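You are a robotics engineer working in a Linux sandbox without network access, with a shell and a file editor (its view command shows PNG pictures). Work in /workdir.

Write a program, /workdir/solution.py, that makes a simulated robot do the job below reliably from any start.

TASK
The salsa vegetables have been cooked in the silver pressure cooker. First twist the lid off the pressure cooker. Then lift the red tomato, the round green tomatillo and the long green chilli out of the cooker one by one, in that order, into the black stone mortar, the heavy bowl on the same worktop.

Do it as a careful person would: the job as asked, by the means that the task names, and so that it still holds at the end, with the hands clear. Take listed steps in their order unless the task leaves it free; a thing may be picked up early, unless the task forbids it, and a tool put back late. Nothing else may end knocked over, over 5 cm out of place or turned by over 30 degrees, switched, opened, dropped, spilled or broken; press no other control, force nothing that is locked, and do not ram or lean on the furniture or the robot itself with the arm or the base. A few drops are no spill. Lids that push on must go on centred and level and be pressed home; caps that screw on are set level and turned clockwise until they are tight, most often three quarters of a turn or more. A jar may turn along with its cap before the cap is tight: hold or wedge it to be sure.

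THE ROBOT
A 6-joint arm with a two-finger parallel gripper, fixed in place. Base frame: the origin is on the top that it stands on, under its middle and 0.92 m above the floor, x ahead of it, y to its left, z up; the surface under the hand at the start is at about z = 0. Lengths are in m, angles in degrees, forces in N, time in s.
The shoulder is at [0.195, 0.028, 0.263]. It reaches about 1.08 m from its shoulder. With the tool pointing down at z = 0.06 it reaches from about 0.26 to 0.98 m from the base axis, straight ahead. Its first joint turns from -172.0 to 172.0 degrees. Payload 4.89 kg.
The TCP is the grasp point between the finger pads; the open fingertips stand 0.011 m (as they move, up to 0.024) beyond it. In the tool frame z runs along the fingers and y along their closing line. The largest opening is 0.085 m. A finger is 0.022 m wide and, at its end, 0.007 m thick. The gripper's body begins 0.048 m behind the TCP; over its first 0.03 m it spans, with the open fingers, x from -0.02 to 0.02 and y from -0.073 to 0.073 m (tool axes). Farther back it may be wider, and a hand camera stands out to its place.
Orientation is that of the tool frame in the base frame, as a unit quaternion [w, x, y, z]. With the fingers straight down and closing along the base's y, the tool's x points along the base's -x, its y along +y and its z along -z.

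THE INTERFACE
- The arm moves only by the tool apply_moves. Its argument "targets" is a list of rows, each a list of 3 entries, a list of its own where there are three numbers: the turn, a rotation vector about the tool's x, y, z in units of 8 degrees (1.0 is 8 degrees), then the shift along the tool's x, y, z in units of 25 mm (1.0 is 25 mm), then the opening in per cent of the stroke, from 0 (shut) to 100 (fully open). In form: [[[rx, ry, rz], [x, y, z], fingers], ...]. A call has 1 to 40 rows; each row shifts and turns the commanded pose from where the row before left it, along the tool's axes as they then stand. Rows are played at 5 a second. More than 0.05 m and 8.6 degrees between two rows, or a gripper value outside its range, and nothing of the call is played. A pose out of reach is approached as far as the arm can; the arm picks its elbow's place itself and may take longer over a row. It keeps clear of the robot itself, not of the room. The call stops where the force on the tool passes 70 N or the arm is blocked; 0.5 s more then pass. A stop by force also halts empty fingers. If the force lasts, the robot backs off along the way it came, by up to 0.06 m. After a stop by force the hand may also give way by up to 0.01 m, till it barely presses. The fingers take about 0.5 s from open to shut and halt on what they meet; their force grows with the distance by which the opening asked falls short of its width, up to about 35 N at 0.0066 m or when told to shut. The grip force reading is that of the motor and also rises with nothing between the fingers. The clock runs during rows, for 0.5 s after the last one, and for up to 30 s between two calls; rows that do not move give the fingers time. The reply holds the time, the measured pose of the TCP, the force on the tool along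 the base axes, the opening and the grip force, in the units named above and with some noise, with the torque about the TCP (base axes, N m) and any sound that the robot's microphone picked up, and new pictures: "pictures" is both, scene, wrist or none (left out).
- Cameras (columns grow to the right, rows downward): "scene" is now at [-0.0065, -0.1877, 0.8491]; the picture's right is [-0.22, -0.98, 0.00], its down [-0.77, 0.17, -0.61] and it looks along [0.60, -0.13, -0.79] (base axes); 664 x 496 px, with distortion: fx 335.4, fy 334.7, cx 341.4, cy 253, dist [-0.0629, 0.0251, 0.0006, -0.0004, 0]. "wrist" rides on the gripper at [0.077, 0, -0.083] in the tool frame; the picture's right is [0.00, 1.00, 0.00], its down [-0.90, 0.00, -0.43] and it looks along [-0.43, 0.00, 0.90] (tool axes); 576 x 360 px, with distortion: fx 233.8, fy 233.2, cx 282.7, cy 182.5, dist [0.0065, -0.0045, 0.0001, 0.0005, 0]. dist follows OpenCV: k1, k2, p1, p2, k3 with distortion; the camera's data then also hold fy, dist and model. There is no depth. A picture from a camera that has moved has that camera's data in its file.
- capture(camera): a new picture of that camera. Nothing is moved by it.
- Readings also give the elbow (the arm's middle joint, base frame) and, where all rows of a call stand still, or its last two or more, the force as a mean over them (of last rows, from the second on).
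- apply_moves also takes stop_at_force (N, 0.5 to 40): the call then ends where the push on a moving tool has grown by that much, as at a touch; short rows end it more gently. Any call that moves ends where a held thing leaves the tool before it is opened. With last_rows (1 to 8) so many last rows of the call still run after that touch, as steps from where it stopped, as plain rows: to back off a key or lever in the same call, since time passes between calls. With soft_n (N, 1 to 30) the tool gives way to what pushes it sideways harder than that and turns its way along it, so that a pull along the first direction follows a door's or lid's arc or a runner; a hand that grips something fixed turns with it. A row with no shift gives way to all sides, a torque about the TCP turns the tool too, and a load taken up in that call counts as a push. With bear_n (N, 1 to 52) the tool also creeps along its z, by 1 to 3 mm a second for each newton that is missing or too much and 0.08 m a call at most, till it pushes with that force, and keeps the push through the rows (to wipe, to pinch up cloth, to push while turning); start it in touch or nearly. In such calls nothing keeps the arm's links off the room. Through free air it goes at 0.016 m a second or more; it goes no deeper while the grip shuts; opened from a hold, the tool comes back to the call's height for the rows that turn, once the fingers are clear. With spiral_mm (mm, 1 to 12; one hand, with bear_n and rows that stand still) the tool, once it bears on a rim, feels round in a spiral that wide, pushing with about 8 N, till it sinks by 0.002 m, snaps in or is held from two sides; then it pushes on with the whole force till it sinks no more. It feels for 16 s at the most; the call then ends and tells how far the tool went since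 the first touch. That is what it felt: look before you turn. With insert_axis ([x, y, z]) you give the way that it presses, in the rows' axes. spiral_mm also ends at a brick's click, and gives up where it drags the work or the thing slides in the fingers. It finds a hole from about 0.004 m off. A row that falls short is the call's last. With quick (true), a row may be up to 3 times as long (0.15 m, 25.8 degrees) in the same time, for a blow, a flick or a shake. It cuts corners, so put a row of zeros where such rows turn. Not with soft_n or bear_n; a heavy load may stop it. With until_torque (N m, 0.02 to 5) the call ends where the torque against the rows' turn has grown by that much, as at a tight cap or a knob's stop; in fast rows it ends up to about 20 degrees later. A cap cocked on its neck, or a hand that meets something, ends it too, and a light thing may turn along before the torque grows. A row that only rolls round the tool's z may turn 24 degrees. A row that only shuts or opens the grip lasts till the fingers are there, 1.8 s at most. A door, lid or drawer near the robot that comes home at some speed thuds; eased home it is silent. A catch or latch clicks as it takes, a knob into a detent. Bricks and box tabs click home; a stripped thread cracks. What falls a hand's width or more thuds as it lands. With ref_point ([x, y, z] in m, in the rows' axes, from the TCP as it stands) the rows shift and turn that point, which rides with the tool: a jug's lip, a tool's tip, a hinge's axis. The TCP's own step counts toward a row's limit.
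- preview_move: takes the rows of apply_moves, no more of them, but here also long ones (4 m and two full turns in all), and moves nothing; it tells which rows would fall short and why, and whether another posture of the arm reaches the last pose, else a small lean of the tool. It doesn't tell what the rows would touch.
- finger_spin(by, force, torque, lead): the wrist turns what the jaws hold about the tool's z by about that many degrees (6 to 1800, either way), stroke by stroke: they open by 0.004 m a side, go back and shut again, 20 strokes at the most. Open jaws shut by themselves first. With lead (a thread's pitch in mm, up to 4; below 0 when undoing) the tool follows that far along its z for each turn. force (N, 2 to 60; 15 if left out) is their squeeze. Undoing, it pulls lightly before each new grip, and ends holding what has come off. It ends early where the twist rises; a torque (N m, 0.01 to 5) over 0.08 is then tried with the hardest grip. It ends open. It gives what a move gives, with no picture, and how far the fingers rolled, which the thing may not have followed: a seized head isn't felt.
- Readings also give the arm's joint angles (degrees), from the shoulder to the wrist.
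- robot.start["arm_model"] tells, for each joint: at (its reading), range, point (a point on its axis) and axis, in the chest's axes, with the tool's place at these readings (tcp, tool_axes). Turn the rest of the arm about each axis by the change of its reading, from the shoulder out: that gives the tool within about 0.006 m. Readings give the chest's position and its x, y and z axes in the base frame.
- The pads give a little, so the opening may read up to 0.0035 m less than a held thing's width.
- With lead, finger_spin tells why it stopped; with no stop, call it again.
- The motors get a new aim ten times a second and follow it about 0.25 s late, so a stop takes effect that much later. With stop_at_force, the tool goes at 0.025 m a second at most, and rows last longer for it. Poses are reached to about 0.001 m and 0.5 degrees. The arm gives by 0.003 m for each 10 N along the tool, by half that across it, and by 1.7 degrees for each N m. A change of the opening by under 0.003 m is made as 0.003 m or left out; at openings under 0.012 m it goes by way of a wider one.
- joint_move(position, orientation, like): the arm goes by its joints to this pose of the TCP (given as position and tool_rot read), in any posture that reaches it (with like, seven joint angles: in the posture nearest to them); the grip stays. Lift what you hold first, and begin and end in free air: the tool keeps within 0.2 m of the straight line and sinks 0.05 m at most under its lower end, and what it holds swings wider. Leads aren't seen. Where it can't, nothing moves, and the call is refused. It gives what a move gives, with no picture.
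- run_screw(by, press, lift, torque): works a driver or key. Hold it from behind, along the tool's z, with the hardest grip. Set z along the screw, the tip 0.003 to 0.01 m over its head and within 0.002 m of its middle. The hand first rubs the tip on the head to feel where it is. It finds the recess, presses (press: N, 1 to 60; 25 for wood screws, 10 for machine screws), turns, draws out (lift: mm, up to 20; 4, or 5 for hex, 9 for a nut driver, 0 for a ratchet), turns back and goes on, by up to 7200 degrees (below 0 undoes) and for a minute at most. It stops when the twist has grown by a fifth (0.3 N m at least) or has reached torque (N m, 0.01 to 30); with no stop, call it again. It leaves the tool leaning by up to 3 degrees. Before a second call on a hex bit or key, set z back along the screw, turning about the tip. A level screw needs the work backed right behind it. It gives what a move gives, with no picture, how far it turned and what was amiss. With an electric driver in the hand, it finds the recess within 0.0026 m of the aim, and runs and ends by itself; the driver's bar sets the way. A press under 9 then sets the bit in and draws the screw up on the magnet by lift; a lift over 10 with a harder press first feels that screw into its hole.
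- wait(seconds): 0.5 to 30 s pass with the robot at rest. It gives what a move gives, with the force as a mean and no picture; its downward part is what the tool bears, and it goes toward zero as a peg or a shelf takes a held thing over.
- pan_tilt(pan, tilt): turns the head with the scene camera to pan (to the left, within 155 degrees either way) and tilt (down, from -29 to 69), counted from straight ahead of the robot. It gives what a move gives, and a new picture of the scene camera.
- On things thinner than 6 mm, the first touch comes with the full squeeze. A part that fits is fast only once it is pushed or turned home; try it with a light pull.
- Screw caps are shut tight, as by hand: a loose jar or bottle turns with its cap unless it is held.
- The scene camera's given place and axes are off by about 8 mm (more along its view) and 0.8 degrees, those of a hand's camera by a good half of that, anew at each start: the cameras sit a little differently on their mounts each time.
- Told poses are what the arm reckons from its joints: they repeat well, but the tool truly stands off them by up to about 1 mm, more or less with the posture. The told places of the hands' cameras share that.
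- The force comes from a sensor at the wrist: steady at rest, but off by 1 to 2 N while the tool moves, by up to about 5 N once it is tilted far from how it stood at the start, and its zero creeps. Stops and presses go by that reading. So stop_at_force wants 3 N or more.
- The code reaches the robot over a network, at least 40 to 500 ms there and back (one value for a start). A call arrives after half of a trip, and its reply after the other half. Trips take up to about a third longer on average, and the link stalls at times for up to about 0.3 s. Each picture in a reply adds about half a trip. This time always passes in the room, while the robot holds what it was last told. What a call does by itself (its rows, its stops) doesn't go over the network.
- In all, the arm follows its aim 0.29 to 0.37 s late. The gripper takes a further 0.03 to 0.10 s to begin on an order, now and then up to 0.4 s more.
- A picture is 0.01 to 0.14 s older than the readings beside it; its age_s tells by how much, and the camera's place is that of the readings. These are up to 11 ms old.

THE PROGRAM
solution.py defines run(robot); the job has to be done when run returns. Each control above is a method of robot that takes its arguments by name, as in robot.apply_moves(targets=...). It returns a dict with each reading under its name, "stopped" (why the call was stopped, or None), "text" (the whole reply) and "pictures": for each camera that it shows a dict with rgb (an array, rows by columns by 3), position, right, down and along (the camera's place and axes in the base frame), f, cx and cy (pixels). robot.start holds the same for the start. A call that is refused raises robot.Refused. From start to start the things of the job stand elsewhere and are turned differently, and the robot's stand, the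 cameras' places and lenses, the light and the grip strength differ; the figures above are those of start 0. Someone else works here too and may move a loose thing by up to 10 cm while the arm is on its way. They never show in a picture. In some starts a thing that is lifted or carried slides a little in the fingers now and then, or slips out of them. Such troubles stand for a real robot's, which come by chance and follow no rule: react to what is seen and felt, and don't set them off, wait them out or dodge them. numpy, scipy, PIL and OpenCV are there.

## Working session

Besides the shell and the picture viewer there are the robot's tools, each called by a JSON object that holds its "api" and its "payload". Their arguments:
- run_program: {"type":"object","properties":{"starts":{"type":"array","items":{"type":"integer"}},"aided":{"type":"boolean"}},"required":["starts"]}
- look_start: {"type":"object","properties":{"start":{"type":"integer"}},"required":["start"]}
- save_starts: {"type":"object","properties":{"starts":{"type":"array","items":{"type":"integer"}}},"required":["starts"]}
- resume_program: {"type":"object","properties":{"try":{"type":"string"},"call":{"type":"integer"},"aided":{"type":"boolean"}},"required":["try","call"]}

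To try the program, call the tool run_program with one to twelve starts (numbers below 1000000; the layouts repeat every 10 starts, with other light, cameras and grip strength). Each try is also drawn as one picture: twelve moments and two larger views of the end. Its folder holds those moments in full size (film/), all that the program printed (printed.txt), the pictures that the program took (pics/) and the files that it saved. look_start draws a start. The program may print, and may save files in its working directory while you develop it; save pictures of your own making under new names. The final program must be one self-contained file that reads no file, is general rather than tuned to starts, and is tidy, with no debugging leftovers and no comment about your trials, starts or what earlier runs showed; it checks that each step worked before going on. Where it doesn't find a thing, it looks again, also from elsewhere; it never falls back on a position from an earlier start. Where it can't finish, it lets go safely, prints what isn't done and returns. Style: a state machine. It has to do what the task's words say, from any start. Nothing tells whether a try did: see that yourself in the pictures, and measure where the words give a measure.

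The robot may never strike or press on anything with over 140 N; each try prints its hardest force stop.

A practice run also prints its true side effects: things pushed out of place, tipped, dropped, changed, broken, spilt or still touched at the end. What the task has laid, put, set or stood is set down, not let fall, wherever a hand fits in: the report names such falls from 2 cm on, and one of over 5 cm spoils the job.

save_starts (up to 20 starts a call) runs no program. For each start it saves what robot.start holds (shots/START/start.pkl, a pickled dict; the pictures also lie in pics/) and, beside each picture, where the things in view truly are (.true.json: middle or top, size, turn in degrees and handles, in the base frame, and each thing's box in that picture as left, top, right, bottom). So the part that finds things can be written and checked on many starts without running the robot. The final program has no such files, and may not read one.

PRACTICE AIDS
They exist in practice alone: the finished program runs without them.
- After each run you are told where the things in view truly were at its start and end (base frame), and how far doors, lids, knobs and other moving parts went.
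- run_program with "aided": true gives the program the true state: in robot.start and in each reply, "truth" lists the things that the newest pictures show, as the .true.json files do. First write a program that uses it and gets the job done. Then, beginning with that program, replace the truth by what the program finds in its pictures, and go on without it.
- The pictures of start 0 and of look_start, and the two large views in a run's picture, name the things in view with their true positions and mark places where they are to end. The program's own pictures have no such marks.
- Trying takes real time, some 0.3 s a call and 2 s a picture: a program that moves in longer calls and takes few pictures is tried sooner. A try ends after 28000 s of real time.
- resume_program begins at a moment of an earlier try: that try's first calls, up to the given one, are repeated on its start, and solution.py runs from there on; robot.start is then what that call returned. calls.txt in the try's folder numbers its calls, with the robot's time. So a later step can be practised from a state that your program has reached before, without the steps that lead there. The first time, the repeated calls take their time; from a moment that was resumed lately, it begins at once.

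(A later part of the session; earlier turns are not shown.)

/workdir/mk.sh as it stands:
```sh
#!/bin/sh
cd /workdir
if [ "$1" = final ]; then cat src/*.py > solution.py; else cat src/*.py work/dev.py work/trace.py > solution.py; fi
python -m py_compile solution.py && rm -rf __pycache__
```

View /workdir/runs/102_start62/film.png

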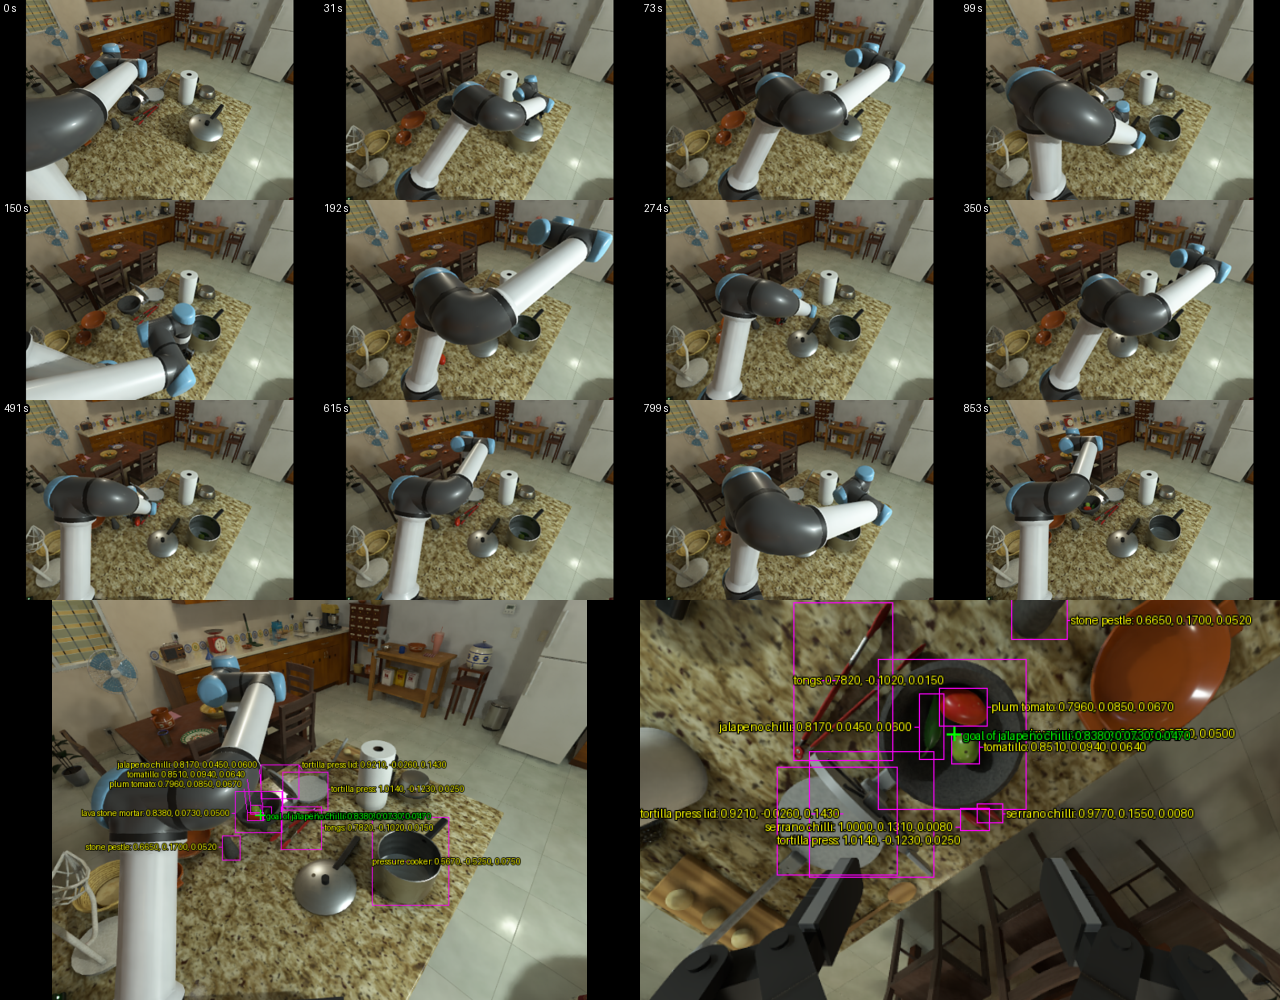

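```bash
cd /workdir; sed -n 60,406p runs/102_start62/calls.txt | cut -c1-170 | grep -v capture | head -260
```

```text
60 135.7 s apply_moves
61 137.7 s apply_moves
62 138.7 s wait
63 140.4 s apply_moves
64 143.2 s apply_moves
65 150.5 s apply_moves
66 154.2 s apply_moves
67 155.1 s apply_moves
68 157.9 s apply_moves
69 158.9 s wait
70 160.0 s apply_moves
71 161.2 s apply_moves
72 162.7 s apply_moves
73 165.4 s apply_moves
75 168.0 s apply_moves
77 173.8 s apply_moves
79 176.4 s apply_moves
81 178.9 s apply_moves
83 181.7 s apply_moves
85 184.4 s apply_moves
87 186.9 s apply_moves
89 192.4 s apply_moves
91 196.3 s apply_moves
93 199.1 s apply_moves
95 203.9 s apply_moves
96 205.3 s apply_moves
97 214.0 s apply_moves
98 215.7 s apply_moves
99 217.6 s apply_moves
100 218.9 s apply_moves
101 220.0 s wait
102 221.3 s apply_moves
103 222.6 s apply_moves
104 223.7 s wait
105 225.4 s apply_moves
106 228.3 s apply_moves
107 231.8 s apply_moves
108 232.8 s wait
109 233.9 s apply_moves
110 235.0 s apply_moves
111 236.6 s apply_moves
112 239.5 s apply_moves
114 242.1 s apply_moves
116 248.1 s apply_moves
118 250.7 s apply_moves
120 253.2 s apply_moves
122 255.9 s apply_moves
124 259.2 s apply_moves
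126 264.1 s apply_moves
127 265.4 s apply_moves
128 274.2 s apply_moves
129 275.9 s apply_moves
130 277.6 s apply_moves
131 278.7 s apply_moves
132 280.2 s apply_moves
133 283.9 s apply_moves
134 285.5 s apply_moves
135 289.4 s apply_moves
137 292.1 s apply_moves
139 297.9 s apply_moves
140 299.0 s apply_moves
142 301.6 s apply_moves
144 304.1 s apply_moves
146 306.9 s apply_moves
148 309.6 s apply_moves
150 311.7 s apply_moves
152 316.4 s apply_moves
153 317.5 s apply_moves
154 318.8 s apply_moves
155 327.5 s apply_moves
156 329.4 s apply_moves
157 330.6 s apply_moves
158 331.7 s apply_moves
159 335.6 s apply_moves
160 336.8 s apply_moves
161 338.3 s apply_moves
162 341.6 s apply_moves
164 344.2 s apply_moves
166 350.1 s apply_moves
167 351.2 s apply_moves
169 353.7 s apply_moves
171 356.3 s apply_moves
173 359.0 s apply_moves
175 361.7 s apply_moves
177 363.9 s apply_moves
179 368.8 s apply_moves
180 370.1 s apply_moves
181 378.8 s apply_moves
182 380.6 s apply_moves
183 382.4 s apply_moves
184 383.6 s apply_moves
185 384.9 s apply_moves
186 385.9 s wait
187 387.1 s apply_moves
188 388.1 s wait
189 389.2 s apply_moves
190 390.4 s apply_moves
191 394.1 s apply_moves
192 395.6 s apply_moves
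193 399.5 s apply_moves
195 402.4 s apply_moves
197 408.2 s apply_moves
198 409.3 s apply_moves
200 411.9 s apply_moves
202 414.4 s apply_moves
204 417.1 s apply_moves
206 419.9 s apply_moves
208 421.8 s apply_moves
210 427.3 s apply_moves
211 428.6 s apply_moves
212 437.3 s apply_moves
213 439.0 s apply_moves
214 440.5 s apply_moves
215 444.1 s apply_moves
216 445.6 s apply_moves
217 446.7 s apply_moves
218 451.0 s apply_moves
220 453.6 s apply_moves
222 459.4 s apply_moves
223 460.5 s apply_moves
225 463.1 s apply_moves
227 465.6 s apply_moves
229 468.3 s apply_moves
231 471.0 s apply_moves
232 472.1 s apply_moves
234 474.3 s apply_moves
236 481.1 s apply_moves
237 482.4 s apply_moves
238 491.1 s apply_moves
239 492.7 s apply_moves
240 496.6 s apply_moves
241 498.1 s apply_moves
242 504.1 s apply_moves
244 506.7 s apply_moves
246 512.5 s apply_moves
248 515.1 s apply_moves
250 517.6 s apply_moves
252 520.3 s apply_moves
254 523.0 s apply_moves
256 525.2 s apply_moves
258 527.7 s apply_moves
259 529.0 s apply_moves
260 537.7 s apply_moves
261 539.3 s apply_moves
262 543.2 s apply_moves
263 544.8 s apply_moves
264 547.1 s apply_moves
266 549.7 s apply_moves
268 555.5 s apply_moves
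269 556.6 s apply_moves
271 559.2 s apply_moves
273 561.7 s apply_moves
275 564.5 s apply_moves
277 567.2 s apply_moves
279 569.3 s apply_moves
281 572.8 s apply_moves
282 574.1 s apply_moves
283 582.9 s apply_moves
284 584.3 s apply_moves
285 585.9 s apply_moves
286 589.4 s apply_moves
287 590.9 s apply_moves
288 593.2 s apply_moves
289 594.3 s apply_moves
291 597.0 s apply_moves
293 602.8 s apply_moves
294 603.9 s apply_moves
296 606.4 s apply_moves
298 609.0 s apply_moves
300 611.7 s apply_moves
302 614.6 s apply_moves
304 616.5 s apply_moves
306 622.4 s apply_moves
307 623.8 s apply_moves
308 632.5 s apply_moves
309 634.0 s apply_moves
310 636.1 s apply_moves
311 637.4 s apply_moves
312 638.5 s wait
313 640.2 s apply_moves
314 641.2 s wait
315 642.4 s apply_moves
316 644.1 s apply_moves
317 647.9 s apply_moves
318 649.4 s apply_moves
319 653.9 s apply_moves
321 656.6 s apply_moves
323 662.4 s apply_moves
325 664.9 s apply_moves
327 667.5 s apply_moves
328 668.6 s apply_moves
330 671.3 s apply_moves
332 674.0 s apply_moves
334 676.2 s apply_moves
336 682.1 s apply_moves
337 683.4 s apply_moves
338 692.1 s apply_moves
339 693.9 s apply_moves
340 695.8 s apply_moves
341 696.9 s apply_moves
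342 698.6 s apply_moves
343 699.7 s wait
344 701.6 s apply_moves
345 704.3 s apply_moves
346 710.3 s apply_moves
347 711.2 s apply_moves
348 712.1 s apply_moves
349 715.2 s apply_moves
350 716.2 s wait
351 717.4 s apply_moves
352 718.5 s apply_moves
353 720.0 s apply_moves
354 721.3 s apply_moves
356 726.9 s apply_moves
358 729.6 s apply_moves
359 731.0 s apply_moves
360 739.7 s apply_moves
361 741.0 s apply_moves
362 743.1 s apply_moves
363 744.4 s apply_moves
364 745.5 s wait
365 746.8 s apply_moves
366 748.1 s apply_moves
367 749.2 s wait
368 750.9 s apply_moves
369 753.6 s apply_moves
370 756.9 s apply_moves
371 760.6 s apply_moves
372 761.6 s apply_moves
373 767.1 s apply_moves
375 770.2 s apply_moves
376 774.3 s apply_moves
377 780.7 s apply_moves
378 782.0 s apply_moves
379 784.3 s apply_moves
380 786.6 s apply_moves
381 788.8 s apply_moves
383 794.4 s apply_moves
385 799.0 s apply_moves
386 800.3 s apply_moves
387 809.0 s apply_moves
388 810.4 s apply_moves
389 812.3 s apply_moves
390 813.6 s apply_moves
391 814.6 s wait
392 816.7 s apply_moves
393 819.4 s apply_moves
394 823.7 s apply_moves
395 827.5 s apply_moves
396 828.4 s apply_moves
397 833.9 s apply_moves
399 838.9 s apply_moves
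400 843.1 s apply_moves
401 846.1 s apply_moves
402 847.3 s apply_moves
403 849.6 s apply_moves
404 851.7 s apply_moves
405 853.2 s apply_moves
```

```bash
cd /workdir; cat work/trace.py; cat work/dev.py; cat work/resume.py; cat work/t32.py
```

```text
DEBUG=[]
def run(robot):
    import traceback, functools
    r=Spy(robot)
    if 'RESUME' in globals(): r.start['arm_model']=_pk.load(open('/workdir/shots/%d/start.pkl'%(int(FROM.split('start')[1])%20),'rb'))['arm_model']
    job=Job(r)
    for n in 'survey inspect_cooker pinch_handles twist_lid find_lid_room lift_lid lay_lid_down recover_lid fetch search_worktop deliver check_mortar withdraw'.split():
        def wrapit(f,n=n):
            @functools.wraps(f)
            def g():
                r.tag=n; T('>',n,r.last.get('clock'))
                out=f()
                if n=='inspect_cooker' and job.lid_handle is not None: T('   cooker',job.cooker.round(4),'lid %.1f pot %.1f gap %.1f'%(job.lid_handle,job.pot_handle,job.lid_handle-job.pot_handle))
                if n=='recover_lid' and job.lid_pose is not None: T('   lid',job.lid_pose[0].round(3),np.round(lean_and_yaw(job.lid_pose[1])[0]),round(lean_and_yaw(job.lid_pose[1])[1]),out.__name__)
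                if n=='find_lid_room': T('   room',[(p.round(3).tolist(),round(a)) for p,a in job.lid_rooms])
                return out
            return g
        setattr(job,n,wrapit(getattr(job,n)))
    g=globals()
    def spy(name,fmt):
        f=g[name]
        def w(*a):
            o=f(*a); T('   ',name,fmt(o,a)); return o
        g[name]=w
    spy('plan_grasp',lambda o,a:o and (a[1].name,a[2][a[1]].centre.round(4).tolist(),round(a[2][a[1]].angle),o.position.round(4).tolist(),[np.round(x).tolist() for x in lean_and_yaw(o.rot)],o.opening,'merit',round(float(o.merit),4)))
    spy('plan_set_down',lambda o,a:((o[0]-a[2]).round(3).tolist(),round(lean_and_yaw(o[1])[1]),[x.kind.name for x in a[3]]))
    spy('plan_rake',lambda o,a:(a[1].kind.name,a[1].centre.round(4).tolist(),round(a[1].angle),round(float(apart(a[1].centre,a[2])),4),o[0][0].round(4).tolist(),[np.round(x).tolist() for x in lean_and_yaw(o[0][1])]))
    sd=job.set_down; ff=job.arm.feel
    def feel(*a,**k):
        o=ff(*a,**k); r.show('feel %s'%o); return o
    job.arm.feel=feel
    gg=job.grip_gently
    def grip(*k):
        o=gg(*k); r.show('grip %s'%o); return o
    job.grip_gently=grip
    if 'RESUME' in g: RESUME(job,r)
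    if 'FAULT' in g: FAULT(job,r)
    try: job.run()
    finally: r.save(); _pk.dump(job.eye.mount,open('mount.pkl','wb'))


# ---- dev wrapper
import pickle as _pk
_tr=open('trace.txt','w')
def T(*a): print(*a,file=_tr); _tr.flush()
class Spy:
    def __init__(s, robot):
        s.r=robot; s.start=dict(robot.start); s.Refused=robot.Refused; s.log=[]; s.last=robot.start; s.truth={}; s.tag=''; s.n=0
        s.note(robot.start)
    def note(s,rep):
        if 'position' in rep: s.last=rep
        for t in rep.get('truth') or []: s.truth[t['name']]=t
        if rep.get('pictures') and 'wrist' in rep['pictures']:
            s.log.append(dict(s.last,pictures=rep['pictures'],truth=rep.get('truth'),tag=s.tag))
        return rep
    def __getattr__(s,n):
        f=getattr(s.r,n)
        def g(**k):
            rep=s.note(f(**k)); s.n+=1
            if n!='capture':
                rows=k.get('targets')
                T('     #%d %s'%(s.n,n[:5]),'rows %d g %.1f'%(len(rows),rows[-1][2]*0.85) if rows else '',{a:b for a,b in k.items() if a!='targets'} or '',
                  *[rep.get(x) for x in ('clock','position','ft_force','width','grip_force')],(rep.get('stopped') or '')[:45],rep.get('sound') or rep.get('sounds') or '')
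            return rep
        return g
    def show(s,tag=''):
        l=s.last; T('  ',tag,*[l.get(k) for k in ('clock','position','ft_force','width','grip_force')])
    def save(s): _pk.dump(s.log,open('log.pkl','wb'))

def RESUME(job,r):
    d='/workdir/runs/'+FROM
    job.eye.mount=_pk.load(open(d+'/mount.pkl','rb'))
    class A:
        def __init__(s,l):
            w,x,y,z=l['tool_rot']; s.position=np.array(l['position']); s.rot=Rotation.from_quat([x,y,z,w]).as_matrix(); s.width=l['width']
    job.wide_pictures=[Picture(l['pictures']['wrist'],A(l),job.eye.mount) for l in _pk.load(open(d+'/log.pkl','rb')) if l['tag']=='survey']
    for picture in job.wide_pictures:
        mortar=find_mortar(picture,None)
        if mortar is not None:
            stone=stone_colour(picture,mortar); job.mortar,job.white=mortar,stone-stone.mean()
    for picture in job.wide_pictures:
        if job.cooker is None: job.cooker=find_cooker(picture,job.mortar)
    job.map_worktop(); job.lid_off=True
    for k,v in SET.items(): setattr(job,k,v)
    job.survey=getattr(job,STATE)
import re,sys
for d in sys.argv[2:]:
    t=open(d+'/trace.txt').read().split('\n'); print('==',d,[t[i-1].split()[-1] for i,l in enumerate(t) if l.startswith('> lay_lid')][:1])
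    for i,l in enumerate(t):
        if "plan_grasp ('%s'"%sys.argv[1] in l:
            out=[]; n=0; z=None
            for m in t[i+1:i+70]:
                if m.startswith('>'): break
                if 'feel' in m: z=m.split()[1]; n+=1; continue
                r=re.search(r'#(\d+) (\w+) +(?:rows (\d+) g ([\d.]+))?.*\] \[(.*)\] ([\d.]+) ([\d.]+) (.*)',m)
                if r and n>=2:
                    if r[2]=='wait': out[-1]+='>%.1f/%s(%s)'%(1e3*float(r[6]),r[7],r[5].split(', ')[2])
                    elif r[3]=='2': out.append(r[4]+'*'*('left' in r[8]))
                    else: out.append('| %.1f/%s'%(1e3*float(r[6]),r[7])); break
            print(t[i+1].split()[0],l.strip()[21:]); print('    ',z,*out)
```

```bash
cd /workdir; ls runs/102_start62/pics | grep png | tr '\n' ' '; python - <<'E'
import cv2,numpy as np,glob,os
def last(d):
    return sorted(glob.glob(d+'/pics/*wrist.png'))[-1]
ims=[]
for s in range(60,72):
    im=cv2.imread(last('runs/102_start%d'%s)); im=cv2.resize(im[40:260,130:440],None,fx=1.3,fy=1.3)
    cv2.putText(im,str(s),(5,22),0,0.8,(0,255,255),2); ims.append(im)
cv2.imwrite('work/end102.png',np.vstack([np.hstack(ims[i:i+4]) for i in range(0,12,4)]))
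ims=[]
for s in range(60,72):
    f=sorted(glob.glob('runs/102_start%d/film/*.png'%s))[-1]
    im=cv2.imread(f); h,w=im.shape[:2]; im=cv2.resize(im,(400,300))
    cv2.putText(im,str(s),(5,22),0,0.8,(0,255,255),2); ims.append(im)
cv2.imwrite('work/end102_scene.png',np.vstack([np.hstack(ims[i:i+4]) for i in range(0,12,4)]))
E
cat runs/102_start62/calls.txt | grep capture | awk '{printf "%s:%s ",$1,$2}'
```

```text
000_scene.png 000_wrist.png 004_wrist.png 006_wrist.png 009_wrist.png 011_wrist.png 014_wrist.png 027_wrist.png 040_wrist.png 042_wrist.png 045_wrist.png 069_wrist.png 071_wrist.png 095_wrist.png 098_wrist.png 100_wrist.png 102_wrist.png 105_wrist.png 107_wrist.png 109_wrist.png 111_wrist.png 114_wrist.png 116_wrist.png 118_wrist.png 140_wrist.png 143_wrist.png 145_wrist.png 147_wrist.png 149_wrist.png 152_wrist.png 154_wrist.png 167_wrist.png 169_wrist.png 172_wrist.png 174_wrist.png 176_wrist.png 179_wrist.png 181_wrist.png 183_wrist.png 196_wrist.png 198_wrist.png 202_wrist.png 204_wrist.png 206_wrist.png 208_wrist.png 210_wrist.png 212_wrist.png 230_wrist.png 232_wrist.png 235_wrist.png 238_wrist.png 240_wrist.png 242_wrist.png 244_wrist.png 246_wrist.png 257_wrist.png 259_wrist.png 263_wrist.png 265_wrist.png 267_wrist.png 269_wrist.png 272_wrist.png 274_wrist.png 283_wrist.png 285_wrist.png 287_wrist.png 289_wrist.png 292_wrist.png 294_wrist.png 296_wrist.png 298_wrist.png 307_wrist.png 309_wrist.png 312_wrist.png 314_wrist.png 316_wrist.png 318_wrist.png 320_wrist.png 322_wrist.png 333_wrist.png 335_wrist.png 338_wrist.png 340_wrist.png 342_wrist.png 344_wrist.png 347_wrist.png 349_wrist.png 365_wrist.png 367_wrist.png 369_wrist.png 371_wrist.png 374_wrist.png 376_wrist.png 378_wrist.png 380_wrist.png 402_wrist.png 404_wrist.png 422_wrist.png 430_wrist.png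 432_wrist.png 447_wrist.png 456_wrist.png 3:5.9 5:9.7 7:13.2 9:16.6 11:22.4 21:43.8 31:65.7 33:69.3 35:72.8 53:113.8 55:115.6 74:165.5 76:168.1 78:173.9 80:176.4 82:179.0 84:181.7 86:184.4 88:186.9 90:192.5 92:196.4 94:199.1 113:239.6 115:242.2 117:248.2 119:250.7 121:253.2 123:256.0 125:259.3 136:289.5 138:292.1 141:299.1 143:301.6 145:304.2 147:306.9 149:309.6 151:311.8 163:341.7 165:344.3 168:351.2 170:353.8 172:356.4 174:359.1 176:361.8 178:363.9 194:399.6 196:402.4 199:409.4 201:411.9 203:414.5 205:417.2 207:419.9 209:421.8 219:451.1 221:453.7 224:460.6 226:463.1 228:465.7 230:468.4 233:472.2 235:474.3 243:504.1 245:506.7 247:512.6 249:515.1 251:517.7 253:520.4 255:523.1 257:525.2 265:547.2 267:549.8 270:556.7 272:559.2 274:561.8 276:564.5 278:567.2 280:569.4 290:594.4 292:597.0 295:604.0 297:606.5 299:609.1 301:611.8 303:614.7 305:616.6 320:654.0 322:656.6 324:662.4 326:665.0 329:668.7 331:671.4 333:674.1 335:676.2 355:721.4 357:727.0 374:767.1 382:788.8 384:794.4 398:833.9 406:853.3 
```

View /workdir/work/end102.png

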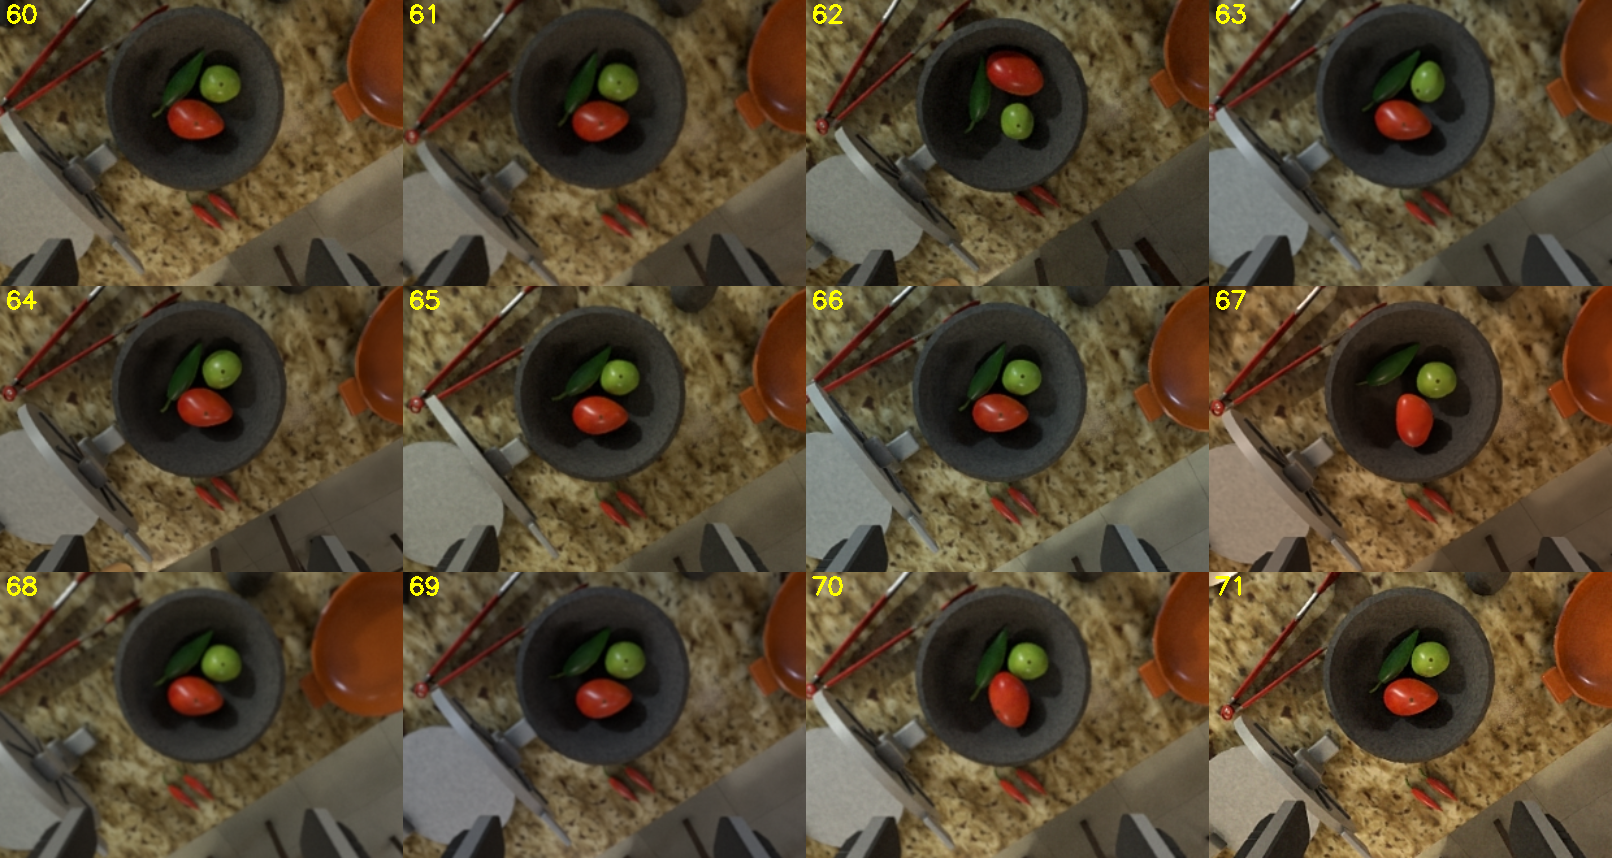

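View /workdir/work/end102_scene.png

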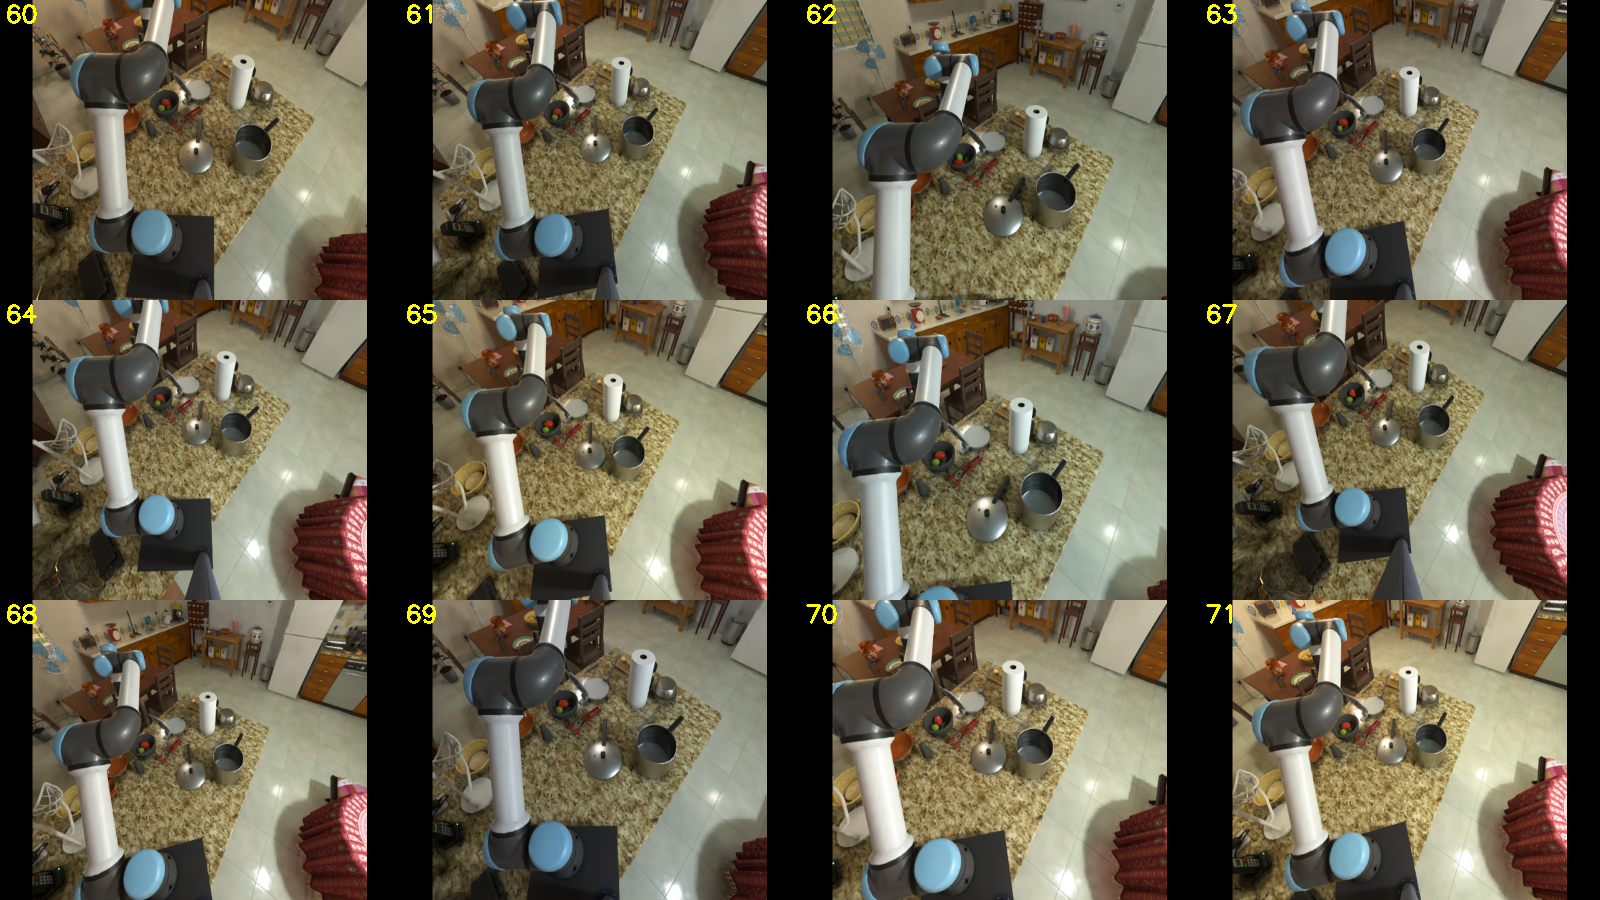

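```bash
cd /workdir; cp solution.py work/final_102.py; rm -rf work/src_102; cp -r src work/src_102; ./mk.sh
```

```text
(no output)
```

{"api": "run_program", "payload": {"starts": [62,67,70], "aided": true}}

```text
start 62: the program ran to its end; ended at 315 s after 132 calls; force stops 0; side effects: none; picture: runs/103_start62/film.png
truly, at the start (base frame, m): pressure cooker middle [0.569, -0.527, 0.075], turned 45.0 degrees; lava stone mortar middle [0.838, 0.073, 0.05], turned -43.0 degrees; stone pestle middle [0.665, 0.17, 0.052], turned 45.0 degrees; tortilla press lid middle [0.921, -0.026, 0.143], turned to 112.0 degrees (shut 0.0, open 112.0); tongs middle [0.777, -0.091, 0.015], turned 135.0 degrees
truly, at the end (base frame, m): pressure cooker middle [0.57, -0.525, 0.075], turned 41.0 degrees; plum tomato middle [0.854, 0.08, 0.067], turned -80.0 degrees; lava stone mortar middle [0.837, 0.073, 0.05], turned -42.0 degrees; tomatillo middle [0.807, 0.102, 0.064], turned 55.0 degrees; jalapeno chilli middle [0.808, 0.047, 0.057], turned 135.0 degrees; tortilla press lid middle [0.921, -0.026, 0.143], turned to 112.0 degrees (shut 0.0, open 112.0); serrano chilli middle [0.977, 0.155, 0.008], turned 61.0 degrees; stone pestle middle [0.665, 0.17, 0.052], turned 45.0 degrees; serrano chilli middle [1.0, 0.131, 0.008], turned 53.0 degrees; tongs middle [0.777, -0.091, 0.015], turned 135.0 degrees; tortilla press middle [1.014, -0.123, 0.025], turned 45.0 degrees
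truly, parts that move: tortilla press lid turns from 0 (shut) to 112 (open) degrees: 112 at the start, 112 to 112 on the way, 112 at the end
Done: the lid is off and the tomato, tomatillo and chilli are in the mortar.

start 67: the program ran to its end; ended at 312 s after 126 calls; force stops 0; side effects: none; picture: runs/103_start67/film.png
truly, at the start (base frame, m): pressure cooker middle [0.534, -0.491, 0.075], turned 45.0 degrees; lava stone mortar middle [0.788, 0.123, 0.05], turned 46.0 degrees; pressure cooker lid middle [0.53, -0.488, 0.178], turned 45.0 degrees
truly, at the end (base frame, m): pressure cooker middle [0.531, -0.493, 0.075], turned 43.0 degrees; plum tomato middle [0.804, 0.128, 0.067], turned -103.0 degrees; lava stone mortar middle [0.787, 0.123, 0.05], turned 47.0 degrees; tomatillo middle [0.756, 0.147, 0.064], turned 51.0 degrees; jalapeno chilli middle [0.76, 0.105, 0.054], turned 142.0 degrees; tortilla press lid middle [0.885, 0.009, 0.143], turned to 112.0 degrees (shut 0.0, open 112.0); serrano chilli middle [0.941, 0.191, 0.008], turned 61.0 degrees; serrano chilli middle [0.964, 0.167, 0.008], turned 53.0 degrees; stone pestle middle [0.629, 0.205, 0.052], turned 45.0 degrees; tongs middle [0.742, -0.056, 0.015], turned 135.0 degrees; tortilla press middle [0.979, -0.088, 0.025], turned 45.0 degrees
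truly, parts that move: tortilla press lid turns from 0 (shut) to 112 (open) degrees: 112 at the start, 112 to 112 on the way, 112 at the end
Done: the lid is off and the tomato, tomatillo and chilli are in the mortar.

start 70: the program ran to its end; ended at 308 s after 128 calls; force stops 0; side effects: none; picture: runs/103_start70/film.png
truly, at the start (base frame, m): pressure cooker middle [0.534, -0.491, 0.075], turned 45.0 degrees; lava stone mortar middle [0.793, 0.122, 0.05], turned -45.0 degrees; pressure cooker lid middle [0.53, -0.488, 0.178], turned 45.0 degrees
truly, at the end (base frame, m): pressure cooker middle [0.533, -0.491, 0.075], turned 45.0 degrees; plum tomato middle [0.811, 0.122, 0.067], turned -100.0 degrees; lava stone mortar middle [0.793, 0.122, 0.05], turned -45.0 degrees; tomatillo middle [0.769, 0.149, 0.064], turned 62.0 degrees; jalapeno chilli middle [0.763, 0.102, 0.058], turned 142.0 degrees; tortilla press lid middle [0.885, 0.009, 0.143], turned to 112.0 degrees (shut 0.0, open 112.0); serrano chilli middle [0.941, 0.191, 0.008], turned 61.0 degrees; serrano chilli middle [0.964, 0.167, 0.008], turned 53.0 degrees; stone pestle middle [0.629, 0.205, 0.052], turned 45.0 degrees; tongs middle [0.742, -0.056, 0.015], turned 135.0 degrees; tortilla press middle [0.979, -0.088, 0.025], turned 45.0 degrees
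truly, parts that move: tortilla press lid turns from 0 (shut) to 112 (open) degrees: 112 at the start, 112 to 112 on the way, 112 at the end
Done: the lid is off and the tomato, tomatillo and chilli are in the mortar.
```

```bash
cd /workdir; python work/t32.py tomato runs/103_start62 runs/103_start67 runs/103_start70; ./mk.sh; (cat work/resume.py; echo "FROM='103_start62'; STATE='search_worktop'; SET={}") >> solution.py; python - <<'E'
import cv2,numpy as np,glob
d='runs/102_start62/pics/'
ims=[]
for n in (71,118,154,183,212,246,274,298,322,349,380,402):
    im=cv2.imread(d+'%03d_wrist.png'%n); im=cv2.resize(im[0:300,90:490],None,fx=1,fy=1)
    cv2.putText(im,str(n),(5,22),0,0.8,(0,255,255),2); ims.append(im)
cv2.imwrite('work/m62.png',np.vstack([np.hstack(ims[i:i+4]) for i in range(0,12,4)]))
E
```

```text
== runs/103_start62 ['39.7']
#55  [0.4925, -0.4347, 0.029], -135, [0.4926, -0.4349, 0.0304], [[9.0, 5.0, -0.0], 135.0], 0.085, 'merit', 0.0043)
     False 67.5>69.3/3.3(0.9) | 69.3/3.4
== runs/103_start67 ['32.7']
#55  [0.4498, -0.4054, 0.029], 48, [0.4499, -0.4056, 0.0304], [[9.0, 5.0, -0.0], 138.0], 0.085, 'merit', 0.0043)
     False 66.6>68.5/5.3(3.4) | 68.5/5.0
== runs/103_start70 ['28.8']
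#55  [0.4496, -0.406, 0.029], 50, [0.4498, -0.4062, 0.0304], [[6.0, 8.0, -0.0], 140.0], 0.085, 'merit', 0.0045)
     False 66.2>68.9/5.4(1.8) | 68.3/4.5
```

View /workdir/work/m62.png

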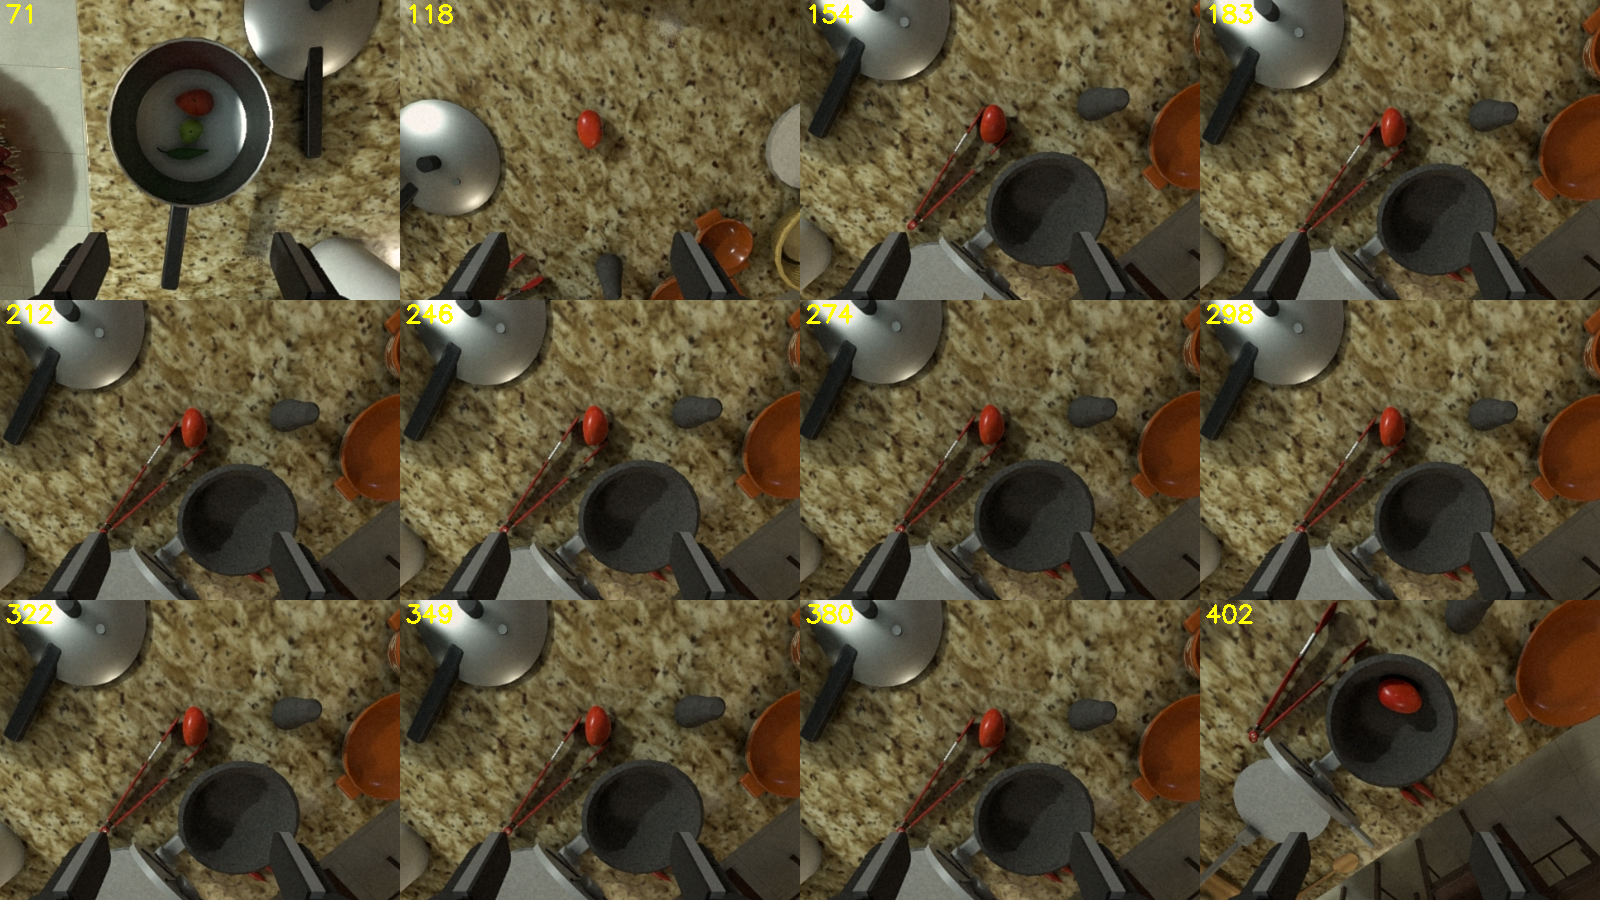

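{"api": "resume_program", "payload": {"try": "102_start62", "call": 92, "aided": true}}

```text
start 62: the program ran to its end; ended at 957 s after 385 calls; force stops 0; side effects: plum tomato was dropped, not set down; picture: runs/104_start62/film.png
truly, at the start (base frame, m): pressure cooker middle [0.569, -0.527, 0.075], turned 45.0 degrees; lava stone mortar middle [0.838, 0.073, 0.05], turned -43.0 degrees; stone pestle middle [0.665, 0.17, 0.052], turned 45.0 degrees; tortilla press lid middle [0.921, -0.026, 0.143], turned to 112.0 degrees (shut 0.0, open 112.0); tongs middle [0.777, -0.091, 0.015], turned 135.0 degrees
truly, at the end (base frame, m): pressure cooker middle [0.567, -0.525, 0.075], turned 40.0 degrees; plum tomato middle [0.853, 0.07, 0.067], turned 14.0 degrees; lava stone mortar middle [0.838, 0.073, 0.05], turned -43.0 degrees; tomatillo middle [0.816, 0.111, 0.065], turned 31.0 degrees; jalapeno chilli middle [0.8, 0.052, 0.057], turned 113.0 degrees; tortilla press lid middle [0.921, -0.026, 0.143], turned to 112.0 degrees (shut 0.0, open 112.0); stone pestle middle [0.665, 0.17, 0.052], turned 45.0 degrees; serrano chilli middle [0.977, 0.155, 0.008], turned 61.0 degrees; serrano chilli middle [1.0, 0.131, 0.008], turned 53.0 degrees; tongs middle [0.777, -0.091, 0.015], turned 135.0 degrees; tortilla press middle [1.014, -0.123, 0.025], turned 45.0 degrees
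truly, parts that move: tortilla press lid turns from 0 (shut) to 112 (open) degrees: 112 at the start, 112 to 112 on the way, 112 at the end
Setback in 'search_worktop': the load slipped out of the fingers.
Setback in 'search_worktop': the load slipped out of the fingers.
Setback in 'search_worktop': the load slipped out of the fingers.
Setback in 'search_worktop': the load slipped out of the fingers.
Setback in 'search_worktop': the tomato is not between the fingers.
Done: the lid is off and the tomato, tomatillo and chilli are in the mortar.
```

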